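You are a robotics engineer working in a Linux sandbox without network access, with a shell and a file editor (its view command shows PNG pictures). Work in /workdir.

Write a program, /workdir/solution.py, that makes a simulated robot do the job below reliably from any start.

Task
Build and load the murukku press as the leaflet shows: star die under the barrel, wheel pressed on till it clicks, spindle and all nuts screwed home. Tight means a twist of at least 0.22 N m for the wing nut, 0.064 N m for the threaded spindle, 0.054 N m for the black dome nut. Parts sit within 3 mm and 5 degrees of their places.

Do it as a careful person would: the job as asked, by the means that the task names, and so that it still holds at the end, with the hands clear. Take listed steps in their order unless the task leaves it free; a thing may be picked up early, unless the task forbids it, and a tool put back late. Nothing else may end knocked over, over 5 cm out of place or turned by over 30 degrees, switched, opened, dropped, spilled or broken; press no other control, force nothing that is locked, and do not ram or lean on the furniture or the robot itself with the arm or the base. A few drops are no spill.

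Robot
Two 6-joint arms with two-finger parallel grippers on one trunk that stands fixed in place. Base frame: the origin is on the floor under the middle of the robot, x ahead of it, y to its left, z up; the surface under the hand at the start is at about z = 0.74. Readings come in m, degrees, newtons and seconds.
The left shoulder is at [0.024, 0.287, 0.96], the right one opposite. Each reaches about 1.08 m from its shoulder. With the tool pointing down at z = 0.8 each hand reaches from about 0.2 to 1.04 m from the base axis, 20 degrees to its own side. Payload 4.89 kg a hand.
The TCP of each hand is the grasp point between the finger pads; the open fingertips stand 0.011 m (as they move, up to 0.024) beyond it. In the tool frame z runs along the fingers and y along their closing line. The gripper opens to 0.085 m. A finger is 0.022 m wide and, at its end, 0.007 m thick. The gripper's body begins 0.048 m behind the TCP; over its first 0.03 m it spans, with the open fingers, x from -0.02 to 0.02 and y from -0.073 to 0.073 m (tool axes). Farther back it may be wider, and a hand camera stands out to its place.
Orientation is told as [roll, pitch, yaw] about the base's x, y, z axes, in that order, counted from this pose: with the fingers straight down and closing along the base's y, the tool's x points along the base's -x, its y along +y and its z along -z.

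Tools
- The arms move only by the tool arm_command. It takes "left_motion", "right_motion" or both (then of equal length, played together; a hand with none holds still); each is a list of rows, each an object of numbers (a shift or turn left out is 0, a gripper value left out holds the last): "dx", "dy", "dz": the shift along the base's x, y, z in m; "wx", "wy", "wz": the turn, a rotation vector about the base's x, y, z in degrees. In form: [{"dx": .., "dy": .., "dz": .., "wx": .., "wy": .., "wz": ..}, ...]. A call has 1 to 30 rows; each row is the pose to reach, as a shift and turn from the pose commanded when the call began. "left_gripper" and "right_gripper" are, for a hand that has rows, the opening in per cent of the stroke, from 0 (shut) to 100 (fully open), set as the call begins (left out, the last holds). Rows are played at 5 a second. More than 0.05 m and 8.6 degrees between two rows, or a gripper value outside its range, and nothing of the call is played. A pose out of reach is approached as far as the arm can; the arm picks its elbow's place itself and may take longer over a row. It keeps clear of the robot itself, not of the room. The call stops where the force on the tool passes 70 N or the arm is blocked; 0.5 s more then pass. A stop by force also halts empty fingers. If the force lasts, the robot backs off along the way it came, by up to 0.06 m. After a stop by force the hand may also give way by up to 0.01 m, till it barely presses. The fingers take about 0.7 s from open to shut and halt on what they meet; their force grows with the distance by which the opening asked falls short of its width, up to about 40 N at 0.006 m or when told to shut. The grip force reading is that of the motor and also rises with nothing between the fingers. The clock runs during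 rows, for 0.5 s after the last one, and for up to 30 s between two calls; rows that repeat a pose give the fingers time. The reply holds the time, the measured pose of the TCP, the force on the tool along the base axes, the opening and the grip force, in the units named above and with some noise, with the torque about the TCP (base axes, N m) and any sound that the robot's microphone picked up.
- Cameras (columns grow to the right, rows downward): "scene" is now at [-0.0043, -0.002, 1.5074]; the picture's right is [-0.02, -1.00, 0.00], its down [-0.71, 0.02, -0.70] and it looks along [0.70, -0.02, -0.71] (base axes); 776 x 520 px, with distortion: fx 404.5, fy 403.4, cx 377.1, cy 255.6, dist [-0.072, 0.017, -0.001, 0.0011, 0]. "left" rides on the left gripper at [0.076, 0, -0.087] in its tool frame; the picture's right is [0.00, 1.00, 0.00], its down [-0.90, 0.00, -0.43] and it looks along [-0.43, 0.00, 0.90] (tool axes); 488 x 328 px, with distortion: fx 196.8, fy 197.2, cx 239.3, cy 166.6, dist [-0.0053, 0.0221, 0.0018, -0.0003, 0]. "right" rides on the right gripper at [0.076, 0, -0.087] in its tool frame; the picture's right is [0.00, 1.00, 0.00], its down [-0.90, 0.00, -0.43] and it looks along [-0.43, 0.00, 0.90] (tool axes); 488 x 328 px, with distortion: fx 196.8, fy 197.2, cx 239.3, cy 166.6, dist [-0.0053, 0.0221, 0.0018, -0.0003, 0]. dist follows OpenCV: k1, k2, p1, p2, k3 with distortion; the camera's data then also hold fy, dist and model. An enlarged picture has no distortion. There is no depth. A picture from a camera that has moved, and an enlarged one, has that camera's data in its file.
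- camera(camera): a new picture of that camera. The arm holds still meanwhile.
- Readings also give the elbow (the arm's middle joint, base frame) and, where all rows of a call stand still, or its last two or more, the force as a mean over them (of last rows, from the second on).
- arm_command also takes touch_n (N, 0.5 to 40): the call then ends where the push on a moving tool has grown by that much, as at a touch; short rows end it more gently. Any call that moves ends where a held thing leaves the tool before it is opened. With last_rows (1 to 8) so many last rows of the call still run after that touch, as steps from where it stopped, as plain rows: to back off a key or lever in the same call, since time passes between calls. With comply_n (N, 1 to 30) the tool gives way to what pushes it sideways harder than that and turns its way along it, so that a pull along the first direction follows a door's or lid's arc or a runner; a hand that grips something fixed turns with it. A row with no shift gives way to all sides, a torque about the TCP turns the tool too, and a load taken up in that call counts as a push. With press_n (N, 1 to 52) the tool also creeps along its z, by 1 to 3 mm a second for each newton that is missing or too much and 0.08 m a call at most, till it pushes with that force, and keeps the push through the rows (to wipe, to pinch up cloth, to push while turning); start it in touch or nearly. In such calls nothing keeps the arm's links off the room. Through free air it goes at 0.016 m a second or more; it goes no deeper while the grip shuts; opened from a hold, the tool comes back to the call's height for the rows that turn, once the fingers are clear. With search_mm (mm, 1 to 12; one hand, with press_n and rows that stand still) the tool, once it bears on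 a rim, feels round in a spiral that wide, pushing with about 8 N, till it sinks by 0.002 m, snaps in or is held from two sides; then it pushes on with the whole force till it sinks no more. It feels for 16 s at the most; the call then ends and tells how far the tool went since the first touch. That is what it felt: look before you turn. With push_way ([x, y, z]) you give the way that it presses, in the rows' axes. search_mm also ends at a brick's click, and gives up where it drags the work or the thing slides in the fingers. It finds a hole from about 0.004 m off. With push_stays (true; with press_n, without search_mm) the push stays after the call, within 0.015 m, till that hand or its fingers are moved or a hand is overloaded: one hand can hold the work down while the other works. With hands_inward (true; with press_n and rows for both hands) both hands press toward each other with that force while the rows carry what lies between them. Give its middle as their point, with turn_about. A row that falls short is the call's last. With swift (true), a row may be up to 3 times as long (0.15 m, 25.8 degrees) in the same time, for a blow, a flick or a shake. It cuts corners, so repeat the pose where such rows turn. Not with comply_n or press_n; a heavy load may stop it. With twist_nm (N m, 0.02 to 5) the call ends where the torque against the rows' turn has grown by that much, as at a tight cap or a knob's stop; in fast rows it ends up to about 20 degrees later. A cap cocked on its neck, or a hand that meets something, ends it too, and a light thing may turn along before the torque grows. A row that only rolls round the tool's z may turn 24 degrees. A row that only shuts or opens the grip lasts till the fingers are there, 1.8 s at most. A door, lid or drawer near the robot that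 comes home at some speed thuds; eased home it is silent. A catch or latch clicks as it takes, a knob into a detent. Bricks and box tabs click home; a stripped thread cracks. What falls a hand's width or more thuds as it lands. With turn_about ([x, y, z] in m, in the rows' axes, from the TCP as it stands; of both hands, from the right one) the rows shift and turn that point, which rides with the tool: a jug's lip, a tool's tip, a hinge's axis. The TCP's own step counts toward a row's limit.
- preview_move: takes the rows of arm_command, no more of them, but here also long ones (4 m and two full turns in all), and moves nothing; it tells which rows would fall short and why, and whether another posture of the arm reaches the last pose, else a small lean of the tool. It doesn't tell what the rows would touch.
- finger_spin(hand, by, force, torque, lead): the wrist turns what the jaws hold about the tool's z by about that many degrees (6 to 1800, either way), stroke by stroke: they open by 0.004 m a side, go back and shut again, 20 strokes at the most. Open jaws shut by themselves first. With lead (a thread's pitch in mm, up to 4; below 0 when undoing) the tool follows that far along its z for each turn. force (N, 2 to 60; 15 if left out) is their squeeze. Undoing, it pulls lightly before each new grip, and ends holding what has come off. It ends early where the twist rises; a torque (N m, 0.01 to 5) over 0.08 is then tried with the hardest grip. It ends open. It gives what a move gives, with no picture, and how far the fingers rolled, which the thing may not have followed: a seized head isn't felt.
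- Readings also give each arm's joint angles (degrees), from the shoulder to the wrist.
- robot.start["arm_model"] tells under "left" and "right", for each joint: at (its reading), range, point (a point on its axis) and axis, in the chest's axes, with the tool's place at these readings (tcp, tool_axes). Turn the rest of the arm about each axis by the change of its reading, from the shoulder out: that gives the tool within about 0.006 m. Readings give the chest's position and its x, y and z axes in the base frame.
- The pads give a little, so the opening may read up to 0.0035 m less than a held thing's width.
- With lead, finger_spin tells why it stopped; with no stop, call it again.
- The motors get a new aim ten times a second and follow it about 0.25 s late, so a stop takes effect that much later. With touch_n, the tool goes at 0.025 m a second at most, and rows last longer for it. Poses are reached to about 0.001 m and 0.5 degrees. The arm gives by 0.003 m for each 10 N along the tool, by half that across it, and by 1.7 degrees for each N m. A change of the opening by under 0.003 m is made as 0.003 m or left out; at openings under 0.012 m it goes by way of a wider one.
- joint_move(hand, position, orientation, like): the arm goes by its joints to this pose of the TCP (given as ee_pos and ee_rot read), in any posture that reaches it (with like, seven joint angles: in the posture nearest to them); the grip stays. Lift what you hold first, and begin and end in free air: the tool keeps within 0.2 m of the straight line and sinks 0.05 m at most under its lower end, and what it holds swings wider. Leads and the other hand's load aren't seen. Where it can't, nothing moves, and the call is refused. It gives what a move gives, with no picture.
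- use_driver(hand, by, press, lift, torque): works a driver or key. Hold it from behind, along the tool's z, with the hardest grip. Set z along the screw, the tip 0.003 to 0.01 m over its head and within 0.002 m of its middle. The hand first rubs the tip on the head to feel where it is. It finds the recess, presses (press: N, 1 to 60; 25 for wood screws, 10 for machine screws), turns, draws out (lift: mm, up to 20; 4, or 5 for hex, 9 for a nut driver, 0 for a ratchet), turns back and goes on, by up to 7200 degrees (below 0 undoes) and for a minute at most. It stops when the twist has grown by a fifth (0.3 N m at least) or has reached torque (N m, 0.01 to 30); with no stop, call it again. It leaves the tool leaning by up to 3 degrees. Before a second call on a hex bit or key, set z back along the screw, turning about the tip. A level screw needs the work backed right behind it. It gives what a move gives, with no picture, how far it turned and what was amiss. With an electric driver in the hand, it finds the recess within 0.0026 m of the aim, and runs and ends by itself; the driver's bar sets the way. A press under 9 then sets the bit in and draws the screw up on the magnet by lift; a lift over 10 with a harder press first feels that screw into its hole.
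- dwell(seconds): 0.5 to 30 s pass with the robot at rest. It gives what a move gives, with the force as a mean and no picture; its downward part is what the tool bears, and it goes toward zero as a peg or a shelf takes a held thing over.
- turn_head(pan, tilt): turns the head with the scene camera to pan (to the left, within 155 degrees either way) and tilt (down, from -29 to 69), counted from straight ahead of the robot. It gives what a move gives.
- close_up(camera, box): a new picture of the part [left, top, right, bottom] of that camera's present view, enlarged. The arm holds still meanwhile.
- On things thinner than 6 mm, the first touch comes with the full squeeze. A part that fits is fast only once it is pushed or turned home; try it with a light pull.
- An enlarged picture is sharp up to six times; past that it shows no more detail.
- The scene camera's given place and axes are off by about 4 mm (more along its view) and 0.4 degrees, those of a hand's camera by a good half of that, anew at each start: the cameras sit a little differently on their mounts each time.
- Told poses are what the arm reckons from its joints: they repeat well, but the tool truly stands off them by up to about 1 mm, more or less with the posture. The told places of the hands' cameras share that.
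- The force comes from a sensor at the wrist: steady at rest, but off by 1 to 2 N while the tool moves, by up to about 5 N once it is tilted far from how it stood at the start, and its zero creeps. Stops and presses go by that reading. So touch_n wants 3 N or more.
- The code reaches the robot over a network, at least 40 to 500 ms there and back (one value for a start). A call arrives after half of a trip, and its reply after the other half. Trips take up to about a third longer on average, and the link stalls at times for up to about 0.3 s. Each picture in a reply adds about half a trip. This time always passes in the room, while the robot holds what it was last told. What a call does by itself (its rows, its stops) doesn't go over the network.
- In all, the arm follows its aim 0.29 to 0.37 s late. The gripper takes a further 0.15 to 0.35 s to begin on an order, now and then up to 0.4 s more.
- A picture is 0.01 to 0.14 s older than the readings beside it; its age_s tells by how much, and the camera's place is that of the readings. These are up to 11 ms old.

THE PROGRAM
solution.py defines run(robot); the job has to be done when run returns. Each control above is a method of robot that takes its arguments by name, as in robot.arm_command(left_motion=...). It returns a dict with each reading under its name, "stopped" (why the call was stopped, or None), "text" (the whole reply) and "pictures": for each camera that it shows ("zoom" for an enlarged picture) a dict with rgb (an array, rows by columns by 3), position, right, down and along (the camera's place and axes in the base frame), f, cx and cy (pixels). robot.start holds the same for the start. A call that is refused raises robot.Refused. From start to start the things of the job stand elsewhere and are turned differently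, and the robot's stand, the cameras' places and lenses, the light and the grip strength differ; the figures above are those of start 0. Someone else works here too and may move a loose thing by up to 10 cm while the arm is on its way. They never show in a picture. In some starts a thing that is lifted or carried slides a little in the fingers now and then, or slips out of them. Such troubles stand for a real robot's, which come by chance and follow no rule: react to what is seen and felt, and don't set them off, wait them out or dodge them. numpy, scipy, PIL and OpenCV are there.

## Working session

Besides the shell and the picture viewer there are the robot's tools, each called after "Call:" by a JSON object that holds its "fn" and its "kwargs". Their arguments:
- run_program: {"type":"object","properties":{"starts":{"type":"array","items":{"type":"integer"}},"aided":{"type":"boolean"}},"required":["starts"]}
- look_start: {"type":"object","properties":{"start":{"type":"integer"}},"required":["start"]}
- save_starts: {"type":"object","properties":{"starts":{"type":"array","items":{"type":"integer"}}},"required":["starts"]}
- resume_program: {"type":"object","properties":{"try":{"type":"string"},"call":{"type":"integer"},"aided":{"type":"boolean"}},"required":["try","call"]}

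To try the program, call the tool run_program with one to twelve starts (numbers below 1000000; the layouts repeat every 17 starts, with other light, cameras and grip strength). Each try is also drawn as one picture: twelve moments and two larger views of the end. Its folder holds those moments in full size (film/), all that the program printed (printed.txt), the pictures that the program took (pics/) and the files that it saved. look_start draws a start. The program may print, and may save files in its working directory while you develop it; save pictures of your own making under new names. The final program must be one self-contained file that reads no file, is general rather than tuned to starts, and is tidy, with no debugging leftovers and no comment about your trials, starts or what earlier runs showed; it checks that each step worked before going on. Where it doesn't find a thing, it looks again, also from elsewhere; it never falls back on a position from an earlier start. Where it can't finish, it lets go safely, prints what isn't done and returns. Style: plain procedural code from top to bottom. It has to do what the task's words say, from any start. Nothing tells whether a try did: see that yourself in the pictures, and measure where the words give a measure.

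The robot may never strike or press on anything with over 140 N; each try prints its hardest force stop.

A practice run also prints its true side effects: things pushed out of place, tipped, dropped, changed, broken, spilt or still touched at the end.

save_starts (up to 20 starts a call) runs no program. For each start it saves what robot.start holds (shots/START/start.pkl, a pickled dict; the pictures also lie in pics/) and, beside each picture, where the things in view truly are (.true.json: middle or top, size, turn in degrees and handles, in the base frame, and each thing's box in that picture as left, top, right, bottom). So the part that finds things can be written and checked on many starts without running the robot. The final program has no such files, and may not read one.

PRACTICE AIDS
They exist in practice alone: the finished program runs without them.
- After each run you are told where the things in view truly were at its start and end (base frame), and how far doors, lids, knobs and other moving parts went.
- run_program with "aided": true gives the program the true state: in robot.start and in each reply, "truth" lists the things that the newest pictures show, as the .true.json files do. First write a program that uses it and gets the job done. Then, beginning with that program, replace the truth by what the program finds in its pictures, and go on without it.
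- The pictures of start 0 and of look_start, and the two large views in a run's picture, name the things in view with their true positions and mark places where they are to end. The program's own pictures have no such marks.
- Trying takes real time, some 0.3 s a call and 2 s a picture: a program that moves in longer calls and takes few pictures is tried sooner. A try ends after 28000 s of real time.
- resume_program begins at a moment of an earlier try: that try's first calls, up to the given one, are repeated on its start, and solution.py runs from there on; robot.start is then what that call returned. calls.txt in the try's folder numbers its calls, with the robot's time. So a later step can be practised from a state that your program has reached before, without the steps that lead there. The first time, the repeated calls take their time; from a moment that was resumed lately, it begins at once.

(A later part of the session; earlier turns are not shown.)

```bash
cd /workdir && cat src/a_geom.py src/b_shapes.py src/c_parts.py
```

```text
import itertools
from types import SimpleNamespace

import cv2
import numpy as np
from numpy.linalg import inv as inverse
from scipy.spatial import cKDTree
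from scipy.spatial.transform import Rotation

# ---------------------------------------------------------------- frames

MM = 0.001
X, Y, Z = np.eye(3)
HANDS = ("left", "right")
DOWN = np.diag([-1.0, 1.0, -1.0, 1.0])
MIRROR = np.diag([1.0, -1.0, 1.0, 1.0])


def shift(x=0.0, y=0.0, z=0.0):
    T = np.eye(4)
    T[:3, 3] = x, y, z
    return T


def turn(axis, degrees=1.0):
    T = np.eye(4)
    T[:3, :3] = cv2.Rodrigues(np.radians(degrees) * np.asarray(axis, float))[0]
    return T


def apply(T, points):
    return np.asarray(points) @ T[:3, :3].T + T[:3, 3]


def unit(v):
    return v / np.maximum(np.linalg.norm(v, axis=-1, keepdims=True), 1e-12)


def angle(a, b):
    return np.degrees(np.arctan2(np.linalg.norm(np.cross(a, b)), np.dot(a, b)))


def heading(v):
    return np.degrees(np.arctan2(v[1], v[0]))


def wrap(degrees, period=360):
    return (degrees + period / 2) % period - period / 2


def turn_between(A, B):
    """The rotation vector, in degrees, that turns frame A into frame B."""
    return Rotation.from_matrix(B[:3, :3] @ A[:3, :3].T).as_rotvec(degrees=True)


def turned_about(T, point, axis, degrees=1.0):
    return shift(*point) @ turn(axis, degrees) @ shift(*-np.asarray(point)) @ T


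def moved_to(T, point):
    return shift(*(np.asarray(point) - T[:3, 3])) @ T


def aligned(T, old, new):
    """T, turned about its origin by the least turn that takes direction old to new."""
    axis = np.cross(old, new)
    if np.linalg.norm(axis) < 1e-9:
        axis = np.cross(old, [0.6, 0.48, 0.64])
    return turned_about(T, T[:3, 3], unit(axis), angle(old, new))


# ---------------------------------------------------------------- arms

SHOULDER = np.array([0.06, -0.42, 0.96])
UPPER_ARM, FOREARM, WRIST_SIDE, WRIST_AHEAD, TOOL_LENGTH = 0.425, 0.392, 0.134, 0.1, 0.242
JOINT_LOW = np.array([-100, -60, 9, -30, 15, -171])
JOINT_HIGH = np.array([100, 108, 158, 240, 165, 171])


def sided(hand, T):
    """The left arm is the right one's mirror image."""
    return MIRROR @ T @ MIRROR if hand == "left" else T


def arm_frames(hand, q):
    """Frames at shoulder, elbow, first wrist joint, wrist centre and TCP."""
    shoulder = shift(*SHOULDER) @ turn(Z, q[0]) @ turn(Y, q[1])
    elbow = shoulder @ shift(z=UPPER_ARM) @ turn(Y, q[2])
    wrist = elbow @ shift(z=FOREARM) @ turn(Y, -q[3])
    centre = wrist @ shift(WRIST_AHEAD, WRIST_SIDE) @ turn(X, 90 - q[4])
    tcp = centre @ turn(Z, -q[5]) @ DOWN @ shift(z=TOOL_LENGTH)
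    return [sided(hand, T) for T in (shoulder, elbow, wrist, centre, tcp)]


def joints_for(hand, tool, leeway=0):
    """Joint angles for a tool pose with the elbow up, or None if it is out of reach."""
    T = sided(hand, tool)
    w = T[:3, 3] - TOOL_LENGTH * T[:3, 2] - SHOULDER
    radius = np.hypot(w[0], w[1])
    if radius < 0.25:
        return None
    q1 = heading(w) - np.degrees(np.arcsin(WRIST_SIDE / radius))
    plane = turn(Z, -q1)[:3, :3]
    w, R = plane @ w, plane @ T[:3, :3]
    pitch = np.arctan2(-R[0, 2], -R[2, 2])
    ahead, up = w[0] - WRIST_AHEAD * np.cos(pitch), w[2] + WRIST_AHEAD * np.sin(pitch)
    cosine = (ahead ** 2 + up ** 2 - UPPER_ARM ** 2 - FOREARM ** 2) / (2 * UPPER_ARM * FOREARM)
    if abs(cosine) > 1:
        return None
    q3 = np.arccos(cosine)
    q2 = np.arctan2(ahead, up) - np.arctan2(FOREARM * np.sin(q3), UPPER_ARM + FOREARM * cosine)
    rest = turn(Y, -np.degrees(pitch))[:3, :3] @ R @ DOWN[:3, :3]
    q5 = np.pi / 2 - np.arctan2(-rest[1, 2], rest[2, 2])
    q6 = np.arctan2(rest[0, 1], rest[0, 0])
    q = np.r_[q1, np.degrees([q2, q3, q2 + q3 - pitch, q5, q6])]
    return q if np.all(q > JOINT_LOW - leeway) and np.all(q < JOINT_HIGH + leeway) else None


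# ---------------------------------------------------------------- shapes (given in mm)

def circle(radius, z, count, x=0.0, y=0.0):
    a = np.linspace(0, 2 * np.pi, count, endpoint=False)
    return np.c_[x + radius * np.cos(a), y + radius * np.sin(a), np.full(count, z)]


def ring(inner, outer, low, high, x=0.0, y=0.0, top=None):
    """A tube along z; top is its outer radius at the upper end if it tapers."""
    top = outer if top is None else top
    rims = {(outer, low), (top, high), (inner, low), (inner, high)}
    return {"ring": MM * np.array([x, y, inner, outer, top, low, high]),
            "circles": [MM * np.array([x, y, r, z]) for r, z in sorted(rims) if r > 0], "lines": [], "bore": MM * inner,
            "loops": [MM * circle(r, z, 12 + 2 * int(outer), x, y) for r, z in ((outer, low), (top, high))]}


def prism(outline, low, high, pose=np.eye(4), corners=True):
    """A convex outline, counter-clockwise, raised from low to high."""
    under, over = (MM * np.c_[outline, np.full(len(outline), z)] for z in (low, high))
    normals = np.r_[unit(np.cross(np.roll(under, -1, 0) - under, Z)), [-Z, Z]] @ pose[:3, :3].T
    under, over = apply(pose, under), apply(pose, over)
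    lines = [(loop[i - 1], loop[i]) for loop in (under, over) for i in range(len(loop))]
    return {"normals": normals, "offsets": np.sum(normals * np.r_[under, under[:1], over[:1]], 1),
            "circles": [], "lines": lines + (list(zip(under, over)) if corners else []), "bore": 0,
            "loops": [under, over]}


def box(x0, x1, y0, y1, z0, z1, pose=np.eye(4)):
    return prism([(x0, y0), (x1, y0), (x1, y1), (x0, y1)], z0, z1, pose)


def rounded(x, y, radius):
    """The outline of a rectangle with round corners."""
    arcs = np.radians([90 * corner + a for corner in range(4) for a in (0, 30, 60, 90)])
    signs = np.repeat([(1, 1), (-1, 1), (-1, -1), (1, -1)], 4, 0)
    return signs * (x - radius, y - radius) + radius * np.c_[np.cos(arcs), np.sin(arcs)]


def unseen(solid):
    """The solid as an obstacle only, with no edges to look for."""
    return {key: value for key, value in solid.items() if key != "ring"} | {"circles": [], "lines": []}


def marks(circles=(), lines=()):
    """Edges on a face: circles as (x, y, radius, z), lines as pairs of points."""
    return {"circles": [MM * np.array(c) for c in circles], "lines": [MM * np.array(ends) for ends in lines]}


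def between(a, b, step):
    """Points from a to b; both may be lists of points."""
    return np.linspace(a, b, int(np.max(np.linalg.norm(b - a, axis=-1)) / step) + 2)


def surface(shape, step):
    """Points all over the outside of the shape."""
    points = []
    for solid in shape:
        if "loops" in solid:
            loops = np.array(solid["loops"])
            sides = [between(loops[:, i - 1], loops[:, i], step)[1:] for i in range(loops.shape[1])]
            under, over = np.concatenate(sides).swapaxes(0, 1)
            points += [between(under, over, step)] + [
                between(loop, loop.mean(0) + solid["bore"] * unit(loop - loop.mean(0)), step) for loop in (under, over)]
    points = np.concatenate([patch.reshape(-1, 3) for patch in points])
    return points[np.unique(np.round(points / (0.8 * step)), axis=0, return_index=True)[1]]


def hidden(shape, points, eye):
    """Which of the points the shape hides from the eye."""
    ray = eye - points
    ray[np.abs(ray) < 1e-9] = 1e-9
    out = np.zeros(len(points), bool)
    skin = 0.15 * MM
    for solid in shape:
        if "ring" in solid:
            x, y, inner, outer, top, low, high = solid["ring"]
            ends = (np.array([[low + skin], [high - skin]]) - points[:, 2]) / ray[:, 2]
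            flat = points[:, :2] - (x, y)
            a, b, c = np.sum(ray[:, :2] ** 2, 1), np.sum(flat * ray[:, :2], 1), np.sum(flat ** 2, 1)
            wall, bore = (np.sqrt(np.maximum(b * b - a * (c - r * r), 0))
                          for r in (min(outer, top) - skin, inner + skin))
            enter = np.maximum(np.maximum(ends.min(0), (-b - wall) / a), 0)
            leave = np.minimum(ends.max(0), (-b + wall) / a)
            out |= (enter < leave) & ~((inner > 0) & (enter >= (-b - bore) / a) & (leave <= (-b + bore) / a))
        elif "normals" in solid:
            slope = ray @ solid["normals"].T + 1e-12
            cross = (solid["offsets"] - skin - points @ solid["normals"].T) / slope
            enter = np.maximum(np.where(slope < 0, cross, 0).max(1), 0)
            out |= enter < np.where(slope > 0, cross, 1).min(1)
    return out


def limbs(solid, eye):
    """The two straight outlines of a ring as the eye sees it."""
    x, y, _, outer, top, low, high = solid["ring"]
    to_eye = eye - (x, y, low)
    facing = (outer + (top - outer) * to_eye[2] / (high - low)) / max(np.hypot(*to_eye[:2]), 1e-9)
    angles = np.arctan2(to_eye[1], to_eye[0]) + np.arccos(np.clip(facing, -1, 1)) * np.array([-1, 1])
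    return [[(x + r * np.cos(a), y + r * np.sin(a), z) for r, z in ((outer, low), (top, high))]
            for a in angles if abs(facing) < 0.95]


def edge_points(shape, eye, step):
    """Points and directions along the edges and outlines of the shape that the eye sees."""
    points, ways = [], []
    for solid in shape:
        for x, y, radius, z in solid["circles"]:
            points.append(circle(radius, z, int(2 * np.pi * radius / step) + 1, x, y))
            ways.append(np.cross(Z, points[-1] - (x, y, z)) / radius)
        for a, b in np.array(solid["lines"] + (limbs(solid, eye) if "ring" in solid else [])):
            count = int(np.linalg.norm(b - a) / step + 0.6)
            points.append(a + np.outer((np.arange(count) + 0.5) / max(count, 1), b - a))
            ways.append(np.tile(unit(b - a), (count, 1)))
    points, ways = np.concatenate(points), np.concatenate(ways)
    seen = ~hidden(shape, points, eye)
    return points[seen], ways[seen]


# ---------------------------------------------------------------- the kit (mm; origin under the base's middle)

SIDES = (1, -1)
STUD_Y, SIDE_RING_Y, PLATE_TOP, DECK_TOP, STUD_TOP = 58, 115.5, 7.9, 52, 160.2
BASE = [box(-55.3, 55.3, -150.7, 150.7, 0, PLATE_TOP), box(-36, 36, -72, 72, 41.5, DECK_TOP),
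        box(-36, 36, 54, 72, PLATE_TOP, 41.5), box(-36, 36, -72, -54, PLATE_TOP, 41.5),
        box(50.4, 56.4, -39.5, 39.5, PLATE_TOP, 18.8), ring(29.65, 33, DECK_TOP, 55.7),
        marks([(0, 0, 20.6, DECK_TOP)]),
        *[ring(29, 32.8, PLATE_TOP, 11, y=side * SIDE_RING_Y) for side in SIDES],
        *[ring(0, 3.8, DECK_TOP, STUD_TOP, y=side * STUD_Y) for side in SIDES]]

BOARD_LOW, BOARD_HIGH, BOARD_THICKNESS = MM * np.array([-228, -427]), MM * np.array([105, 427]), 12 * MM
AREA_LOW, AREA_HIGH = MM * np.array([-250, -540]), MM * np.array([260, 540])
TABLE_HEIGHT = 0.74
TUBE_TOP, TUBE_AT = 29, (60, -365)
TUBE = [ring(6.3, 13, 0, TUBE_TOP)]
HOLDERS = [ring(6.3, 13, 0, TUBE_TOP, *TUBE_AT),
           *[ring(0, 3, 0, 8, x, y) for x, y in ((-104, -198), (-104, -272), (-180, -268))],
           *[ring(0, 6, 0, 10, -20, y) for y in (-210, -265)], *[ring(0, 3, 0, 20, 60, y) for y in (-210, -265)],
           *[box(-62, -18, y - 4, y + 4, 0, 10) for y in (257, 333)]]
LEAFLET = [box(0, 1, -214, 214, 0, 306)]

DIE = [ring(25.7, 27.95, 1.3, 12), ring(0, 25, 1.3, 3)]
WING = [(7.5, 2.6), (15.9, 7.1), (18.25, 16.6), (17.1, 18.9), (12.8, 19.7), (10.6, 18.9), (7, 12)]
PAN_RIM = np.c_[rounded(49.7, 51.6, 9), np.full(16, 12.6)]


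def kind(shape, colour, grips, count=1, spin=0, rests=(0, 90, 180), homes=(), fill=0.9, ridged=False, give=0):
    """A kind of part, standing on its origin as it does in the press.

    A grip is (point between the pads, width, how far the fingertips reach past it, closing directions).
    spin is the turn after which the part looks the same (0: round), rests are the tilts it can lie at,
    and homes the places of its holders on the board."""
    cloud = surface(shape, 2 * MM)
    return SimpleNamespace(shape=shape, colour=colour, grips=grips, count=count, spin=spin, rests=rests,
                           homes=homes, fill=fill, ridged=ridged, give=give * MM, cloud=cloud, sparse=surface(shape, 4 * MM),
                           middle=(cloud.min(0) + cloud.max(0)) / 2, radius=np.ptp(cloud, axis=0).max() / 2)


ALL_ROUND = range(0, 360, 15)
KINDS = {
    "catch pan": kind([marks(lines=list(zip(PAN_RIM, np.roll(PAN_RIM, 1, 0)))), box(-58, -50.2, -16, 16, 9.6, 30),
                       unseen(prism(rounded(49, 51, 9), 0, 12))], "steel",
                      [((-54, 0, 23), 8, 7.5, (90, 270))], spin=360, rests=(0,)),
    "steel die": kind(DIE, "steel", [((0, 0, 9), 56, 4, ALL_ROUND)], count=2, rests=(0,)),
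    "star die": kind(DIE, "brass", [((0, 0, 9), 56, 4, ALL_ROUND)], rests=(0,), fill=0.7),
    "barrel": kind([ring(22.2, 24.55, 1.2, 62)], "brass", [((0, 0, z), 49, 10, ALL_ROUND) for z in (50, 36)],
                   rests=(0, 90), fill=0.6),
    "dough": kind([ring(0, 17.4, 0, 2.8, top=19.5), ring(0, 19.5, 2.8, 33.2), ring(0, 19.5, 33.2, 36, top=17.4)],
                  "dough", [((0, 0, 26), 39, 7, ALL_ROUND)], rests=(0, 90), fill=0.75, give=6.5),
    "piston": kind([ring(0, 21.2, 1.5, 10), ring(0, 9, 10, 36)], "steel", [((0, 0, 31), 18, 4.5, ALL_ROUND)],
                   rests=(0, 115, 180)),
    "sleeve": kind([ring(4.5, 7.95, 0.8, 84)], "steel", [((0, 0, z), 16, 9, ALL_ROUND) for z in (72, 52)], count=2,
                   rests=(0, 90), homes=[(60, -210, 0), (60, -265, 0)], fill=0.5),
    "bridge": kind([box(-15, 15, -72.8, 72.8, 0, 12), ring(6.1, 13.5, 12, 22),
                    marks([(0, side * STUD_Y, 4.3, 12) for side in SIDES])], "green",
                   [((0, 0, 7), 30, 5, (90, 270)), ((0, 0, 18), 27, 4, ALL_ROUND)], spin=180, rests=(0,),
                   homes=[(-40, 295, 10)]),
    "washer": kind([ring(4.8, 9.95, 0.4, 2.4)], "steel", [((0, 0, 1.2), 20, 3, ALL_ROUND)], count=2, rests=(0,),
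                   homes=[(-20, -210, 10), (-20, -265, 10)]),
    "wing nut": kind([ring(4.4, 8.3, 0, 12), *[prism(WING, -1.7, 1.7, turn(Z, a) @ turn(X, 90), False)
                                               for a in (0, 180)]], "brass",
                     [((0, 0, 6), 16.5, 3.5, (0, 180)), ((0, 0, 15.5), 36.5, 4.5, (90, 270))], count=2, spin=180,
                     fill=0.55),
    "spindle": kind([ring(0, 4.3, 1.2, 59), ring(0, 12.4, 59, 71.5), ring(0, 4.2, 71.5, 89), ring(0, 2.5, 89, 97)],
                    "steel", [((0, 0, 65.3), 25.5, 5, ALL_ROUND)], rests=(76, 83, 90, 97, 104), fill=0.75,
                    ridged=True),
    "wheel": kind([ring(30.8, 38.9, 1.3, 8), ring(5.1, 11, 1.3, 18),
                   *[box(10, 32, -4.1, 4.1, 2.4, 7, turn(Z, a)) for a in (0, 120, 240)]], "red",
                  [((0, 0, 13.5), 22, 3.5, ALL_ROUND)], spin=120, rests=(0, 165), fill=0.55),
    "dome nut": kind([ring(0, 11, 0, 14), ring(0, 11, 14, 20, top=7)], "black", [((0, 0, 8), 22, 5, ALL_ROUND)],
                     fill=0.45),
}


# ---------------------------------------------------------------- the gripper (mm, tool frame)

STROKE = 85.3 * MM
CAMERA = shift(0.0755, 0, -0.0874) @ turn(Y, -25.48) @ turn(Z, 90)
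PAD_EDGES = [marks(lines=[line for s in SIDES for line in (
    ((11, s * 43.85, -26.4), (11, s * 43.85, 5)), ((11, s * 48.94, -26.4), (11, s * 48.94, 5)),
    ((11, s * 43.85, -26.4), (11, s * 48.94, -26.4)), ((-11, s * 42.48, -20.4), (-11, s * 42.48, 5)),
    ((-5, s * 42.48, 11), (5, s * 42.48, 11)), ((10.04, s * 43.85, 8.85), (10.04, s * 48.94, 8.85)))])]
FINGER = [prism(rounded(11, 18.75, 5.5) - (0, 18.75), -6.4, 0, turn(X, 90)), box(-8, 8, 0, 12.5, -45, -6.5),
          box(-14, 14, -2, 33, -62, -44)]
BODY = [box(-20, 20, -76, 76, -95, -48), ring(0, 38, -170, -95), box(-56, -32, -15, 15, -125, -82),
        box(62, 98, -15, 15, -118, -81), box(35, 70, -15, 15, -128, -100)]
FINGER_POINTS = np.r_[surface(FINGER[:2], 3.5 * MM), surface(FINGER[2:], 7 * MM)]
BODY_POINTS = surface(BODY, 12 * MM)


def fingertip(width):
    """How far the fingertips stand beyond the TCP at this opening."""
    return MM * (np.sqrt(57.15 ** 2 - (width / MM / 2 - 4.9) ** 2) - 31.9)


def finger_frames(width):
    return [turn(Z, a) @ shift(0, width / 2, fingertip(width)) for a in (0, 180)]
```

```bash
cd /workdir && cat src/d_fit.py src/e_find.py
```

```text
# ---------------------------------------------------------------- fitting shapes to pictures

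def make_view(picture, lens=np.eye(4), blocks=()):
    """A picture with its camera frame; blocks are (shape, pose) pairs that stand in the way."""
    eye = np.eye(4)
    axes = np.array([picture[k] for k in ("right", "down", "along")]).T
    eye[:3, :3], eye[:3, 3] = Rotation.from_matrix(axes).as_matrix(), picture["position"]
    rgb = np.asarray(picture["rgb"])
    return {"rgb": rgb, "tone": np.log(cv2.GaussianBlur(rgb.astype(np.float32), (0, 0), 0.8) + 20),
            "eye": eye @ lens, "f": picture["f"], "centre": np.array([picture["cx"], picture["cy"]]),
            "blocks": list(blocks)}


def project(view, points):
    local = apply(inverse(view["eye"]), points)
    return view["centre"] + view["f"] * local[..., :2] / np.maximum(local[..., 2:], 1e-3)


def rays(view, pixels):
    flat = (np.asarray(pixels, float) - view["centre"]) / view["f"]
    return unit(np.concatenate([flat, np.ones_like(flat[..., :1])], -1)) @ view["eye"][:3, :3].T


def at_height(view, pixels, z):
    way = rays(view, pixels)
    return view["eye"][:3, 3] + way * (z - view["eye"][2, 3]) / way[..., 2:]


def sample(image, pixels):
    pixels = pixels.astype(np.float32)
    return cv2.remap(image, pixels[..., 0], pixels[..., 1], cv2.INTER_LINEAR, borderMode=cv2.BORDER_REPLICATE)


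def pixel_size(view, point):
    return np.linalg.norm(point - view["eye"][:3, 3]) / view["f"]


def outline_in(view, shape, pose, spacing):
    """The shape's visible edge points (in its own frame), their pixels and the pixels' normals."""
    eye = view["eye"][:3, 3]
    points, ways = edge_points(shape, apply(inverse(pose), eye), spacing * pixel_size(view, pose[:3, 3]))
    world = apply(pose, points)
    pixels = project(view, world)
    along = unit(project(view, apply(pose, points + 1e-4 * ways)) - pixels)
    keep = np.all((pixels > 3) & (pixels < np.array(view["rgb"].shape[1::-1]) - 4), 1)
    for other, place in view["blocks"]:
        keep &= ~hidden(other, apply(inverse(place), world), apply(inverse(place), eye))
    return points[keep], pixels[keep], along[keep, ::-1] * (1, -1)


def nearest_edges(view, pixels, normals, reach):
    """For each pixel, the distance along its normal to the likeliest edge, and how clear that is."""
    steps = np.arange(-np.ceil(reach) - 2, np.ceil(reach) + 2.1, 0.5)
    line = pixels[:, None] + steps[:, None] * normals[:, None]
    side = normals[:, None, ::-1] * (1, -1)
    tone = sum(sample(view["tone"], line + k * side) for k in (-2, 0, 2)) / 3
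    slope = np.linalg.norm(tone[:, 2:] - tone[:, :-2], axis=2)
    before, here, after = slope[:, :-2], slope[:, 1:-1], slope[:, 2:]
    where = steps[2:-2] + 0.25 * (before - after) / np.minimum(before - 2 * here + after, -1e-6)
    clear = here ** 2 / (here ** 2 + 0.06 ** 2) * (here >= before) * (here > after)
    best = np.argmax(clear * np.exp(-np.minimum(0.5 * (where / (0.6 * reach)) ** 2, 30)), 1)
    rows = np.arange(len(pixels))
    return np.clip(where[rows, best], -2 * reach, 2 * reach), clear[rows, best]


def nudge(x):
    """A small shift (mm) and turn (degrees) as a frame."""
    return shift(*MM * x[:3]) @ turn(x[3:6])


def refine(scenes, spread, reaches=(8, 6, 4, 3, 2, 2), spacing=6):
    """Fits the parameters x, expected within spread of zero, so that the (view, shape, pose) triples
    of scenes(x) lie on the pictures' edges. Gives x and the share of the edges found in each view."""
    spread = np.asarray(spread, float)
    x = np.zeros(len(spread))
    for reach in reaches:
        A, b, shares = np.diag(1 / spread ** 2), -x / spread ** 2, []
        varied = [scenes(x + 0.01 * e) for e in np.eye(len(x))]
        for i, (view, shape, pose) in enumerate(scenes(x)):
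            points, pixels, normals = outline_in(view, shape, pose, spacing)
            if len(points) < 8:
                shares.append(0.0)
                continue
            miss, clear = nearest_edges(view, pixels, normals, reach)
            J = np.array([np.sum((project(v[i][0], apply(v[i][2], points)) - pixels) * normals, 1) / 0.01
                          for v in varied]).T
            weight = clear / (1 + (miss / (0.5 * reach)) ** 2) ** 2 * spacing / (6 * reach ** 2)
            A += J.T @ (J * weight[:, None])
            b += J.T @ (weight * miss)
            shares.append(float(np.mean(clear * np.exp(-0.5 * (miss / 1.5) ** 2))))
        x = x + np.linalg.solve(A, b)
    return x, np.array(shares)


def fit_pose(views, shape, guess, spread, frame=None, reaches=(8, 6, 4, 3, 2, 2)):
    """The shape's pose near the guess; spread is the doubt along and about the axes of the frame
    (given on the shape), else of the room. The shape may swell a little, so that its size in a
    picture doesn't count for too much."""
    points = edge_points(shape, Z, 5 * MM)[0]
    middle, size = points.mean(0), np.ptp(points, axis=0).max()
    at = shift(*apply(guess, middle)) if frame is None else guess @ frame
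    rest = inverse(at) @ guess

    def scenes(x):
        swell = shift(*middle) @ np.diag([1 + x[6] * MM / size] * 3 + [1]) @ shift(*-middle)
        return [(view, shape, at @ nudge(x) @ rest @ swell) for view in views]

    return at @ nudge(refine(scenes, [*spread, 0.25], reaches)[0]) @ rest


def edge_field(view, scale):
    """The picture's edges, shrunk by scale, as two channels: cosine and sine of twice their angle."""
    tone = cv2.resize(view["tone"], None, fx=1 / scale, fy=1 / scale, interpolation=cv2.INTER_AREA)
    gx, gy = (cv2.Sobel(tone, cv2.CV_32F, *order, scale=0.25) for order in ((1, 0), (0, 1)))
    xx, yy, xy = np.sum(gx * gx, 2), np.sum(gy * gy, 2), np.sum(gx * gy, 2)
    return cv2.GaussianBlur(np.dstack([xx - yy, 2 * xy]) / (xx + yy + 0.15 ** 2)[..., None], (0, 0), 0.7)


def best_shifts(views, shape, guesses, offsets, grain):
    """For each guess, the offset at which its edges agree best with the pictures: (score, pose), best first."""
    scores = np.zeros((len(guesses), len(offsets)))
    for view in views:
        scale = max(grain / pixel_size(view, guesses[0][:3, 3]), 1.0)
        span = int(1.3 * np.linalg.norm(offsets, axis=1).max() / grain) + 1
        field = np.pad(edge_field(view, scale), ((span + 1,) * 2, (span + 1,) * 2, (0, 0)))
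        windows = np.lib.stride_tricks.sliding_window_view(field, (2 * span + 1,) * 2, (0, 1))
        for score, guess in zip(scores, guesses):
            points, pixels, n = outline_in(view, shape, guess, 2.5 * scale)
            if len(points):
                middle = apply(guess, points.mean(0))
                moves = np.round((project(view, middle + offsets) - project(view, middle)) / scale).astype(int)
                across, down = span + np.clip(moves, -span, span).T
                u, v = ((pixels + 0.5) / scale + 1).astype(int).T
                wanted = np.c_[n[:, 0] ** 2 - n[:, 1] ** 2, 2 * n[:, 0] * n[:, 1]].astype(np.float32)
                score += np.einsum("ij,ijkl->kl", wanted, windows[v, u])[down, across] - 0.15 * len(n)
    found = [(score.max(), shift(*offsets[score.argmax()]) @ guess) for score, guess in zip(scores, guesses)]
    return sorted(found, key=lambda pair: -pair[0])


def grid(x, y, z, step):
    """Offsets (given in mm) that fill a box round zero."""
    sides = [step * np.arange(-round(half / step), round(half / step) + 1) for half in (x, y, z)]
    return MM * np.array(list(itertools.product(*sides)))


def agreement(views, shape, pose):
    """The length of edge (mm) that the pictures confirm, less a part of what they don't, and its share."""
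    found = total = 0.0
    for view in views:
        points, pixels, normals = outline_in(view, shape, pose, 4)
        if len(points):
            miss, clear = nearest_edges(view, pixels, normals, 2)
            length = 4 * pixel_size(view, pose[:3, 3]) / MM
            found += length * np.sum(clear * np.exp(-0.5 * (miss / 1.2) ** 2))
            total += length * len(points)
    return found - 0.4 * total, found / max(total, 1e-9)


def locate(views, shape, guesses, offsets, grain=MM, tries=5, spread=(3, 3, 3, 8, 8, 8), frame=None):
    """The pose, out of the guesses shifted by the offsets and refined, that fits best: (pose, score, share)."""
    coarse = min(max(2.5 * grain / pixel_size(views[0], guesses[0][:3, 3]), 3), 12)
    reaches = np.geomspace(coarse, 2, 7)
    results = []
    for _, guess in best_shifts(views, shape, guesses, offsets, grain)[:tries]:
        pose = fit_pose(views, shape, guess, spread, frame, reaches)
        results.append((pose, *agreement(views, shape, pose)))
    return max(results, key=lambda result: result[1])


# ---------------------------------------------------------------- finding the parts in pictures

# Colours as log(red / green), log(blue / green) and log(brightness), each relative to the mat's.
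COLOURS = {"mat": [(0, 0, 0), (0, 0, -0.35), (0, 0, 0.5)], "wood": [(0.14, -0.57, 0.25), (0.14, -0.55, -0.3)],
           "green": [(-0.66, -0.57, 0.2), (-0.6, -0.55, -0.5)], "red": [(0.8, -0.36, -0.4), (1.1, -0.3, -1.2)],
           "steel": [(-0.15, -0.28, 0.3), (-0.15, -0.28, 1.0)], "black": [(-0.13, -0.22, -0.8), (-0.1, -0.2, -1.5)],
           "brass": [(0.1, -1.1, 0.5), (0.3, -1.05, -0.6), (-0.1, -0.9, 1.1)], "dough": [(0.02, -0.68, 0.85)]}
MAT_HUE = np.array([0.17, 0.25])


def colour_mask(view, colour):
    if "colours" not in view:
        tone = np.log(cv2.GaussianBlur(view["rgb"].astype(np.float32), (0, 0), 1) + 4)
        hues = np.dstack([tone[..., 0] - tone[..., 1], tone[..., 2] - tone[..., 1], tone[..., 1]])
        mat = np.linalg.norm(hues[..., :2] - MAT_HUE, axis=2) < 0.15
        hues -= np.median(hues[mat], 0) if mat.mean() > 0.05 else np.r_[MAT_HUE, np.median(hues[..., 2]) - 0.25]
        far = [np.min([np.sum(((hues - np.float32(tint)) * np.float32((1.4, 1, 0.3))) ** 2, 2) for tint in tints], 0)
               for tints in COLOURS.values()]
        view["colours"] = np.argmin(far, 0)
    return view["colours"] == list(COLOURS).index(colour)


def in_picture(view, point, border=0.0):
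    pixel = project(view, point)
    return bool(np.all(pixel > border) and np.all(pixel < np.array(view["rgb"].shape[1::-1]) - 1 - border))


def covered(view, blocks):
    """The pixels that these (shape, pose) pairs take up."""
    mask = np.zeros(view["rgb"].shape[:2], np.uint8)
    for shape, pose in blocks:
        for solid in shape:
            if "loops" in solid:
                local = apply(inverse(view["eye"]) @ pose, np.concatenate(solid["loops"]))
                if local[:, 2].min() > 0.01:
                    corners = view["centre"] + view["f"] * local[:, :2] / local[:, 2:]
                    cv2.fillConvexPoly(mask, cv2.convexHull(np.round(corners).astype(np.int32)), 1)
    return mask


def disc(view, point, size):
    across = int(size / pixel_size(view, point)) | 1
    return cv2.getStructuringElement(cv2.MORPH_ELLIPSE, (across, across))


def colour_share(views, part, pose):
    """How much of the part's outline is filled with its colour."""
    masks = [(covered(view, [(part.shape, pose)]) > covered(view, view["blocks"]), colour_mask(view, part.colour))
             for view in views]
    return sum(np.sum(inside & right) for inside, right in masks) / (sum(np.sum(inside) for inside, _ in masks) + 1)


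def prepared(views, part, point):
    """Shiny ridges are smoothed over, so that only the outline of a ridged part is left."""
    if not part.ridged:
        return views
    return [view | {"tone": cv2.GaussianBlur(cv2.morphologyEx(view["tone"], cv2.MORPH_CLOSE, disc(view, point, 5 * MM)),
                                             (0, 0), 1)} for view in views]


def on_board(cell, points, border=0.0):
    flat = apply(inverse(cell.base), points)[..., :2]
    return np.all((flat > BOARD_LOW + border) & (flat < BOARD_HIGH - border), -1)


def ground(cell, points):
    return cell.base[2, 3] - BOARD_THICKNESS * ~on_board(cell, points)


def resting(cell, part, point, rotation):
    """The part, so turned, with its middle over the point and its lowest spot on the ground."""
    pose = shift(*point) @ rotation @ shift(*-part.middle)
    points = apply(pose, part.sparse)
    return shift(z=np.max(ground(cell, points) - points[:, 2])) @ pose


def resting_poses(cell, part, point, step):
    """The ways in which the part may lie at this point: flat, or leaning over the board's edge."""
    outs = [out for out in np.array([X, -X, Y, -Y]) @ cell.base[:3, :3].T
            if on_board(cell, point - part.radius * out) and not on_board(cell, point + 12 * MM * out)]
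    poses = []
    for tilt in part.rests:
        for yaw in range(0, 360 if tilt % 180 else part.spin or 1, step):
            rotation = turn(Z, yaw) @ turn(X, tilt)
            poses.append(resting(cell, part, point, rotation))
            for out in outs:
                beyond = next(spot for spot in point + MM * np.outer(range(0, 20, 2), out)
                              if not on_board(cell, spot - 3 * MM * out))
                leaning = [resting(cell, part, beyond, turn(np.cross(Z, out), lean) @ rotation) for lean in range(6, 30, 2)]
                poses.append(min(leaning, key=lambda pose: apply(pose, part.middle)[2]))
    return poses


def blobs(cell, view, colour):
    """Patches of this colour that nothing known explains: (point, area in square mm)."""
    centre = at_height(view, np.array(view["rgb"].shape[1::-1]) / 2, cell.base[2, 3])
    known = view["blocks"] + scenery(cell)
    mask = colour_mask(view, colour) > cv2.dilate(covered(view, known), disc(view, centre, 9 * MM))
    mask = cv2.morphologyEx(mask.astype(np.uint8), cv2.MORPH_CLOSE, disc(view, centre, 4 * MM))
    flat = apply(inverse(cell.base), at_height(view, np.c_[columns, rows], cell.base[2, 3] + 5 * MM))[:, :2]
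    mask[rows, columns] = np.all((flat > AREA_LOW) & (flat < AREA_HIGH), 1)
    mask = cv2.morphologyEx(mask, cv2.MORPH_OPEN, disc(view, centre, 3 * MM))
    _, _, stats, middles = cv2.connectedComponentsWithStats(mask)
    points = at_height(view, middles[1:], cell.base[2, 3] + 10 * MM)
    return [(point, area * (pixel_size(view, point) / MM) ** 2) for point, area in zip(points, stats[1:, 4])]


def scenery(cell, without=None):
    """All that is known to stand on the table, as (shape, pose) pairs."""
    return [(BASE, cell.base), (HOLDERS, cell.base), (LEAFLET, cell.leaflet)] + [
        (KINDS[thing.name].shape, thing.pose) for thing in cell.things if thing is not without]


def candidates(cell, views, name):
    """Fits of the part at all the unexplained patches of its colour: (quality, pose), best first."""
    part = KINDS[name]
    size = np.prod(np.sort(np.ptp(part.cloud, axis=0))[1:]) / MM ** 2
    patches = sorted((patch for view in views for patch in blobs(cell, view, part.colour)), key=lambda p: -p[1])
    tried, found = [], []
    for point, area in patches:
        seeing = [view for view in views if in_picture(view, point, 5)]
        if area < 0.08 * size or not seeing or any(np.linalg.norm(point - other) < 12 * MM for other in tried):
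            continue
        tried.append(point)
        doubt = np.clip(max(0.8 * part.radius / MM, 0.6 * np.sqrt(area)), 14, 36)
        pose, _, share = locate(prepared(seeing, part, point), part.shape, resting_poses(cell, part, point, 15),
                                grid(doubt, doubt, 3, 1.5), 1.3 * MM, 3, (3, 3, 1.5, 6, 6, 6))
        found.append((share * min(colour_share(seeing, part, pose) / part.fill, 1), pose))
    return sorted(found, key=lambda pair: -pair[0])


def middle_of(thing):
    return apply(thing.pose, KINDS[thing.name].middle)


def add_thing(cell, name, pose):
    """Notes a part that was seen, unless a known one is in that place."""
    thing = SimpleNamespace(name=name, pose=pose, fitted=False)
    if all(np.linalg.norm(middle_of(other) - middle_of(thing)) > 15 * MM for other in cell.things):
        cell.things.append(thing)


def missing(cell, name):
    return KINDS[name].count - sum(thing.name == name for thing in cell.things)


def spot_parts(cell, views):
    """Looks in the pictures for all the parts whose places aren't known: on their holders, then anywhere."""
    for name, part in KINDS.items():
        for home in (cell.base @ shift(*MM * np.array(home)) for home in part.homes):
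            seeing = [view for view in views if in_picture(view, apply(home, part.middle), 10)]
            if seeing and missing(cell, name):
                pose, _, share = locate(seeing, part.shape, [home], grid(3, 3, 0, 1), spread=(2, 2, 1, 1, 1, 2))
                if share > 0.45:
                    add_thing(cell, name, pose)
    for name in sorted(KINDS, key=lambda name: -len(KINDS[name].cloud)):
        for quality, pose in candidates(cell, views, name) if missing(cell, name) else ():
            if quality > 0.42 and missing(cell, name):
                add_thing(cell, name, pose)
```

```bash
cd /workdir && cat src/f_move.py src/g_look.py
```

```text
# ---------------------------------------------------------------- moving

class Trouble(Exception):
    """Something didn't go as it should."""


PARKED = {"left": shift(0.42, 0.55, 1.12) @ DOWN, "right": shift(0.42, -0.55, 1.12) @ DOWN}
ROW_KEYS = ("dx", "dy", "dz", "wx", "wy", "wz")
AMPLE, ARM_GIVE = 20 * MM, 0.3 * MM


def tool_of(cell, hand):
    T = shift(*cell.now[hand + "_ee_pos"])
    T[:3, :3] = Rotation.from_euler("xyz", cell.now[hand + "_ee_rot"], degrees=True).as_matrix()
    return T @ DOWN


def width_of(cell, hand):
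    return cell.now[hand + "_width"]


def play(cell, hand, poses, width=None, **options):
    """One call of the arm through these poses; gives the reason for a stop, if there was one."""
    start = cell.aim[hand]
    rows = (np.r_[pose[:3, 3] - start[:3, 3], turn_between(start, pose)] for pose in poses)
    options[hand + "_motion"] = [dict(zip(ROW_KEYS, map(float, row))) for row in rows]
    if width is not None:
        options[hand + "_gripper"] = float(np.interp(width / MM, (0, 20.8, 43.2, 85.3), (0, 25, 50, 100)))
    cell.now = cell.robot.arm_command(**options)
    tool = tool_of(cell, hand)
    if cell.now["stopped"] or "search_mm" in options:
        cell.aim[hand] = tool
    elif "press_n" in options:
        cell.aim[hand] = moved_to(poses[-1], (*poses[-1][:2, 3], tool[2, 3] - ARM_GIVE * options["press_n"]))
    else:
        cell.aim[hand] = poses[-1]
    return cell.now["stopped"]


def follow(cell, hand, poses, width=None, **options):
    for first in range(0, len(poses), 30):
        stop = play(cell, hand, poses[first:first + 30], None if first else width, **options)
        if stop:
            return stop
    return None


def part_way(A, B, share):
    return shift(*share * (B[:3, 3] - A[:3, 3])) @ turned_about(A, A[:3, 3], share * turn_between(A, B))


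def straight(A, B, step, degrees=6):
    """Poses along the straight way from A to B."""
    count = int(max(np.linalg.norm(B[:3, 3] - A[:3, 3]) / step, np.linalg.norm(turn_between(A, B)) / degrees)) + 1
    return [part_way(A, B, share) for share in np.arange(1, count + 1) / count]


def slide(cell, hand, *goals, step=12 * MM, **options):
    """Moves straight to each of the goals in turn."""
    corners = [cell.aim[hand], *goals]
    return follow(cell, hand, [pose for A, B in zip(corners, goals) for pose in straight(A, B, step) + [B]], **options)


def set_width(cell, hand, width):
    play(cell, hand, [cell.aim[hand]], width)


def obstacles(cell, without=()):
    clouds = [apply(thing.pose, KINDS[thing.name].cloud) for thing in cell.things if not any(
        thing is other for other in without)]
    return cKDTree(np.concatenate([cell.fixed] + clouds), balanced_tree=False, compact_nodes=False)


def clearance(cell, tree, hand, tool, width, load=np.zeros((0, 3))):
    """The room to spare round the arm, its gripper and the points of its load; below 0 it won't do."""
    q = joints_for(hand, tool)
    if q is None:
        return -1.0
    frames = arm_frames(hand, q)
    elbow, wrist, centre = (T[:3, 3] for T in frames[1:4])
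    side = frames[0][:3, 1] * (1 if hand == "right" else -1)
    knee = wrist + WRIST_SIDE * side
    links = [(elbow, wrist), (wrist - 0.02 * side, knee), (knee + 0.2 * (knee - centre), centre),
             (centre - 0.02 * tool[:3, 2], centre + 0.07 * tool[:3, 2])]
    groups = [(apply(tool, np.concatenate([apply(frame, FINGER_POINTS) for frame in finger_frames(width)])), 1.6 * MM),
              (apply(tool, BODY_POINTS), 9 * MM), (apply(tool, load), 1.6 * MM),
              (np.concatenate([between(a, b, 0.03) for a, b in links]), 60 * MM)]
    room = min(np.min(points[:, 2] - ground(cell, points), initial=1) - margin for points, margin in groups)
    for points, margin in groups:
        if room > 0 and len(points):
            room = min(room, tree.query(points, distance_upper_bound=margin + min(room, AMPLE))[0].min() - margin)
    return min(room, AMPLE)


def leg(hand, A, B):
    """Poses close together from A to B, turning as the joints would, and straight if the arm's reach allows."""
    start, end = joints_for(hand, A, 8), joints_for(hand, B, 8)
    count = int(max(np.linalg.norm(B[:3, 3] - A[:3, 3]) / (10 * MM), np.abs(end - start).sum() / 3.4)) + 1
    shares = np.arange(1, count + 1) / count
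    swung = [arm_frames(hand, start + share * (end - start))[-1] for share in shares]
    direct = [moved_to(T, A[:3, 3] + share * (B[:3, 3] - A[:3, 3])) for T, share in zip(swung, shares)]
    return direct if all(joints_for(hand, T) is not None for T in direct[::3]) else swung


def raised(hand, tool, height, front=None):
    """The tool at this height, drawn back to the front line if one is given, and as far as its reach needs."""
    home = unit((sided(hand, shift(*SHOULDER))[:3, 3] - tool[:3, 3]) * (1, 1, 0))
    x, y, _ = tool[:3, 3]
    poses = (moved_to(tool, (min(x, front or x), y, height) + back * home) for back in np.arange(0, 0.2, 0.02))
    return next((pose for pose in poses if joints_for(hand, pose) is not None), tool)


def rows_along(start, legs):
    """Thins the poses of the legs out to rows, with a pause at each corner."""
    rows = [start]
    for poses in legs:
        for pose, after in zip(poses, poses[1:]):
            if (np.linalg.norm(after[:3, 3] - rows[-1][:3, 3]) > 40 * MM
                    or np.linalg.norm(turn_between(rows[-1], after)) > 7):
                rows.append(pose)
        rows += [poses[-1]] * 2
    return rows[1:]


def travel(cell, hand, goal, width=None):
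    """Takes the hand, with what it holds, to the goal by the shortest way that keeps clear of everything."""
    other = HANDS[hand == "left"]
    if goal is not PARKED[hand] and np.linalg.norm(tool_of(cell, other)[:3, 3] - PARKED[other][:3, 3]) > 0.02:
        travel(cell, other, PARKED[other])
    start, held = tool_of(cell, hand), cell.held if cell.held and cell.held.hand == hand else None
    if joints_for(hand, start, 8) is None or joints_for(hand, goal, 8) is None:
        raise Trouble("a pose is out of reach")
    tree = obstacles(cell, [held.thing] if held else [])
    load = apply(inverse(held.grasp), KINDS[held.thing.name].sparse) if held else np.zeros((0, 3))
    opening = max(width_of(cell, hand), width or 0)
    ends = min(clearance(cell, tree, hand, pose, opening, load) for pose in (start, goal))
    routes = [[start, goal]]
    for rise in (0, 0.03, 0.07, 0.12, 0.18):
        height, front = max(start[2, 3], goal[2, 3]) + rise, cell.base[0, 3] - 0.16
        up, over = (raised(hand, pose, height) for pose in (start, goal))
        before = [raised(hand, pose, height, front) for pose in (start, goal)]
        routes += [[start, up, over, goal], [start, up, *before, over, goal]]
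    best = (np.inf, None)
    for route in routes:
        corners = [B for A, B in zip([None] + route, route) if A is None or not np.allclose(A, B, atol=1e-5)]
        cost = sum(np.linalg.norm(B[:3, 3] - A[:3, 3]) + 0.02 for A, B in zip(corners, corners[1:]))
        legs = [leg(hand, A, B) for A, B in zip(corners, corners[1:])] if cost < best[0] else []
        for pose in itertools.chain(*legs):
            room = clearance(cell, tree, hand, pose, opening, load)
            cost += np.inf if room < min(ends - MM, 0) else 0.1 * (1 - max(room, 0) / AMPLE) ** 2
            if cost >= best[0]:
                break
        best = min(best, (cost, legs), key=lambda pair: pair[0])
    if best[1] is None:
        raise Trouble("there is no clear way for the arm")
    stop = follow(cell, hand, rows_along(start, best[1]), width) if best[1] else None
    if stop:
        raise Trouble(f"the arm was stopped on its way ({stop})")
    cell.aim[hand] = part_way(cell.aim[hand], tool_of(cell, hand), 0.5)


# ---------------------------------------------------------------- looking

HAND_PICTURE = {"f": 197.0, "centre": np.array([239.3, 166.6]), "rgb": np.zeros((328, 488, 0))}


def box_round(view, points):
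    """The part of the view, in its proportions, that shows these points."""
    size = np.array(view["rgb"].shape[1::-1]) - 1
    pixels = np.clip(project(view, points), 0, size)
    half = size / 2 * np.clip(np.max(np.ptp(pixels, axis=0) / size), 1 / 6, 1)
    middle = np.clip((pixels.min(0) + pixels.max(0)) / 2, half, size - half)
    return [int(round(value)) for value in (*(middle - half), *(middle + half))]


def gripper_blocks(tool, width):
    return [(FINGER, tool @ frame) for frame in finger_frames(width)]


def photo(cell, hand, points, without=None):
    """An enlarged picture of the points from the hand's camera."""
    tool = tool_of(cell, hand)
    frame = box_round(HAND_PICTURE | {"eye": tool @ CAMERA @ cell.lens[hand]}, points)
    picture = cell.robot.close_up(camera=hand, box=frame)["pictures"]["zoom"]
    return make_view(picture, cell.lens[hand], gripper_blocks(tool, width_of(cell, hand)))


def around(point, size):
    return point + size * unit(grid(1, 1, 1, 1))


def calibrate(cell, hand):
    """Finds how the camera sits on its mount, from where it sees the open finger pads."""
    if width_of(cell, hand) < STROKE - MM:
        set_width(cell, hand, STROKE)
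    tool = tool_of(cell, hand)
    views = [photo(cell, hand, around(apply(tool, MM * np.array([5, side * 46, -8])), 27 * MM)) | {"blocks": []}
             for side in SIDES]
    guesses = [tool @ shift(z=z * MM) for z in range(-6, 7, 2)]
    seen, _, share = locate(views, PAD_EDGES, guesses, grid(7, 6, 1, 0.5), 0.4 * MM, 5, (2, 2, 3, 0.2, 0.2, 0.2),
                            CAMERA)
    if share < 0.6:
        raise Trouble(f"the {hand} camera doesn't show its fingers")
    cell.lens[hand] = inverse(views[0]["eye"]) @ tool @ inverse(seen) @ views[0]["eye"]


def scene_view(cell, points=None):
    picture = cell.robot.camera(camera="scene")["pictures"]["scene"]
    if points is not None:
        picture = cell.robot.close_up(camera="scene", box=box_round(make_view(picture), points))["pictures"]["zoom"]
    return make_view(picture)


def find_base(cell, mat_height):
    """The green base and the leaflet's stand, as the head sees them."""
    view = scene_view(cell, [(x, y, mat_height) for x in (0.5, 1.1) for y in (-0.55, 0.55)])
    _, _, stats, middles = cv2.connectedComponentsWithStats(colour_mask(view, "green").astype(np.uint8))
    for patch in np.argsort(-stats[1:, 4])[:4] + 1:
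        point = at_height(view, middles[patch], mat_height + 20 * MM) - 20 * MM * Z
        guesses = [shift(*point) @ turn(Z, yaw) for yaw in range(-45, 46, 5)]
        base, _, share = locate([view], BASE, guesses, grid(30, 30, 0, 2), 2 * MM, 3, (5, 5, 1, 0.1, 0.1, 4))
        if share > 0.5:
            cell.base = base
            view = scene_view(cell, apply(base, [(0.1, -0.5, 0), (0.1, 0.6, 0), (0.45, 0.6, 0.3)]))
            guesses = [base @ shift(0.2, y, -0.009) @ turn(Z, yaw) @ turn(Y, 32)
                       for y in (-0.25, 0, 0.25) for yaw in range(-30, 31, 5)]
            cell.leaflet = locate([view], LEAFLET, guesses, grid(100, 140, 0, 5), 5 * MM, 6, (10, 10, 0.1, 0.1, 3, 5))[0]
            return True
    return False


def note_fixtures(cell):
    cell.fixed = np.r_[apply(cell.base, surface(BASE + HOLDERS, 2 * MM)), apply(cell.leaflet, surface(LEAFLET, 5 * MM))]


def take_bearings(cell):
    for hand in HANDS:
        calibrate(cell, hand)
        follow(cell, hand, rows_along(tool_of(cell, hand), [leg(hand, tool_of(cell, hand), PARKED[hand])]))
    for pan in (None, 0, 25, -25):
        if pan is not None:
            cell.now = cell.robot.turn_head(pan=pan, tilt=45)
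        if find_base(cell, TABLE_HEIGHT + BOARD_THICKNESS):
            break
    else:
        raise Trouble("the base of the press isn't to be seen")
    note_fixtures(cell)


def survey(cell, back=0.135, height=0.33, stations=(0.42, 0.14)):
    """Both hands fly over the board; gives their pictures."""
    views = []
    for hand, side in zip(HANDS, SIDES):
        for y in side * np.array(stations):
            spot = apply(cell.base, (-back, y, height))
            poses = (moved_to(turn(Y, -lean) @ DOWN, spot) for lean in range(4, 50, 4))
            travel(cell, hand, next(pose for pose in poses if joints_for(hand, pose) is not None), STROKE)
            for ends in ((-0.28, -0.04), (-0.1, 0.2)):
                views.append(photo(cell, hand, apply(cell.base, [(x, y + dy, 0) for x in ends for dy in (-0.2, 0.2)])))
    return views


def viewpoints(cell, hand, points, without):
    """Two poses from which the hand's camera sees the points well, and from different sides."""
    middle, tree, blocks = points.mean(0), obstacles(cell), scenery(cell, without)
    choices = []
    for slant, side in [(8, 180)] + list(itertools.product((22, 38), (180, 140, 220, 100, 260, 50, 310))):
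        way = (turn(Z, side) @ turn(Y, slant))[:3, 2]
        shown = np.mean(~np.any([hidden(shape, apply(inverse(pose), points), apply(inverse(pose), middle + 0.3 * way))
                                 for shape, pose in blocks], 0))
        for distance, lean in itertools.product((0.23, 0.28, 0.34, 0.42), (-10, 0, 10, 20, 30)):
            tool = turn(Y, -lean) @ DOWN
            tool = moved_to(tool, middle + distance * way - (tool @ CAMERA)[:3, 3])
            u, v = project(HAND_PICTURE | {"eye": tool @ CAMERA}, middle)
            if 80 < u < 400 and 55 < v < 190 and clearance(cell, tree, hand, tool, STROKE) > 12 * MM:
                choices.append((shown - 1.5 * distance - 0.001 * abs(side - 180), way, tool))
                break
    pairs = [(a[0] + b[0] + 0.02 * min(angle(a[1], b[1]), 32), a[2], b[2]) for a, b in itertools.combinations(choices, 2)]
    if not pairs:
        raise Trouble("there is no place to look from")
    here = tool_of(cell, hand)[:3, 3]
    return sorted(max(pairs, key=lambda pair: pair[0])[1:], key=lambda tool: np.linalg.norm(tool[:3, 3] - here))


def nearer_hand(cell, point):
    """The hand on the point's side; near the middle, the one that is at work."""
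    busy = [hand for hand in HANDS if np.linalg.norm(tool_of(cell, hand)[:3, 3] - PARKED[hand][:3, 3]) > 0.02]
    return busy[0] if busy and abs(point[1]) < 0.08 else HANDS[int(point[1] < 0)]


def two_views(cell, points, size, without=None, hand=None):
    middle = points.mean(0)
    hand, views = hand or nearer_hand(cell, middle), []
    for tool in viewpoints(cell, hand, points, without):
        travel(cell, hand, tool, STROKE)
        view = photo(cell, hand, around(middle, size))
        views.append(view | {"blocks": view["blocks"] + scenery(cell, without)})
    return views


def views_of(cell, thing):
    part = KINDS[thing.name]
    points = apply(thing.pose, part.sparse[::len(part.sparse) // 40])
    return prepared(two_views(cell, points, 1.15 * part.radius + 14 * MM, thing), part, middle_of(thing))


def read_slots(views, die):
    """Notes whether a steel die has slots rather than holes, and lays its y axis along them."""
    span = MM * np.arange(-16, 16.1, 0.25)
    floor = apply(die.pose, np.dstack([*np.meshgrid(span, span), np.full((len(span),) * 2, 3 * MM)]))
    view = max(views, key=lambda view: unit(view["eye"][:3, 3] - die.pose[:3, 3]) @ die.pose[:3, 2])
    gy, gx = np.gradient(sample(view["tone"], project(view, floor)).mean(2))
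    inside = np.hypot(*np.meshgrid(span, span)) < 16 * MM
    grain = np.sum((gx + 1j * gy)[inside] ** 2) / np.sum((gx ** 2 + gy ** 2)[inside])
    die.slotted = abs(grain) > 0.5
    die.pose = die.pose @ turn(Z, np.degrees(np.angle(grain)) / 2)


def read_tab(views, pan):
    """The pan is nearly square: its black tab tells which way round it lies."""
    shape, tab = KINDS[pan.name].shape, MM * np.array([[(-54, y, 29) for y in range(-12, 13, 3)]])
    pose = min((pan.pose @ turn(Z, yaw) for yaw in (0, 90, 180, 270)), key=lambda pose: sum(
        sample(view["tone"], project(view, apply(pose, tab))).mean() for view in views))
    pan.pose = locate(views, shape, [pose], grid(3, 3, 2, 1), MM, 1, (2, 2, 1, 1, 1, 2))[0]


def inspect(cell, thing):
    """Measures a loose part from close by; False if it isn't where it was thought to be."""
    part, views = KINDS[thing.name], views_of(cell, thing)
    guesses = resting_poses(cell, part, middle_of(thing), 6) + [thing.pose] * bool(part.homes)
    pose, _, share = locate(views, part.shape, guesses, grid(10, 10, 2, 1), MM, 6, (3, 3, 0.7, 2, 2, 5))
    if share < (0.3 if part.ridged else 0.45):
        return False
    thing.pose = pose
    if thing.name == "steel die":
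        read_slots(views, thing)
    if thing.name == "catch pan":
        read_tab(views, thing)
    return True


def find(cell, name):
    """A loose part of this kind, freshly measured. One that isn't in its place is searched for."""
    searches = [{}, {"back": 0.04, "height": 0.31, "stations": (0.5, 0.27, 0.04)},
                {"back": 0.24, "height": 0.3, "stations": (0.33, 0.05)}]
    while True:
        for thing in [thing for thing in cell.things if thing.name == name and not thing.fitted]:
            if inspect(cell, thing):
                return thing
            cell.things = [other for other in cell.things if other is not thing]
        if not searches:
            raise Trouble(f"the {name} isn't to be found")
        spot_parts(cell, survey(cell, **searches.pop(0)))


def measure_base(cell, hand):
    views = two_views(cell, apply(cell.base, MM * circle(40, DECK_TOP + 5, 12)), 0.1, hand=hand)
    return [view | {"blocks": view["blocks"][:2]} for view in views]
```

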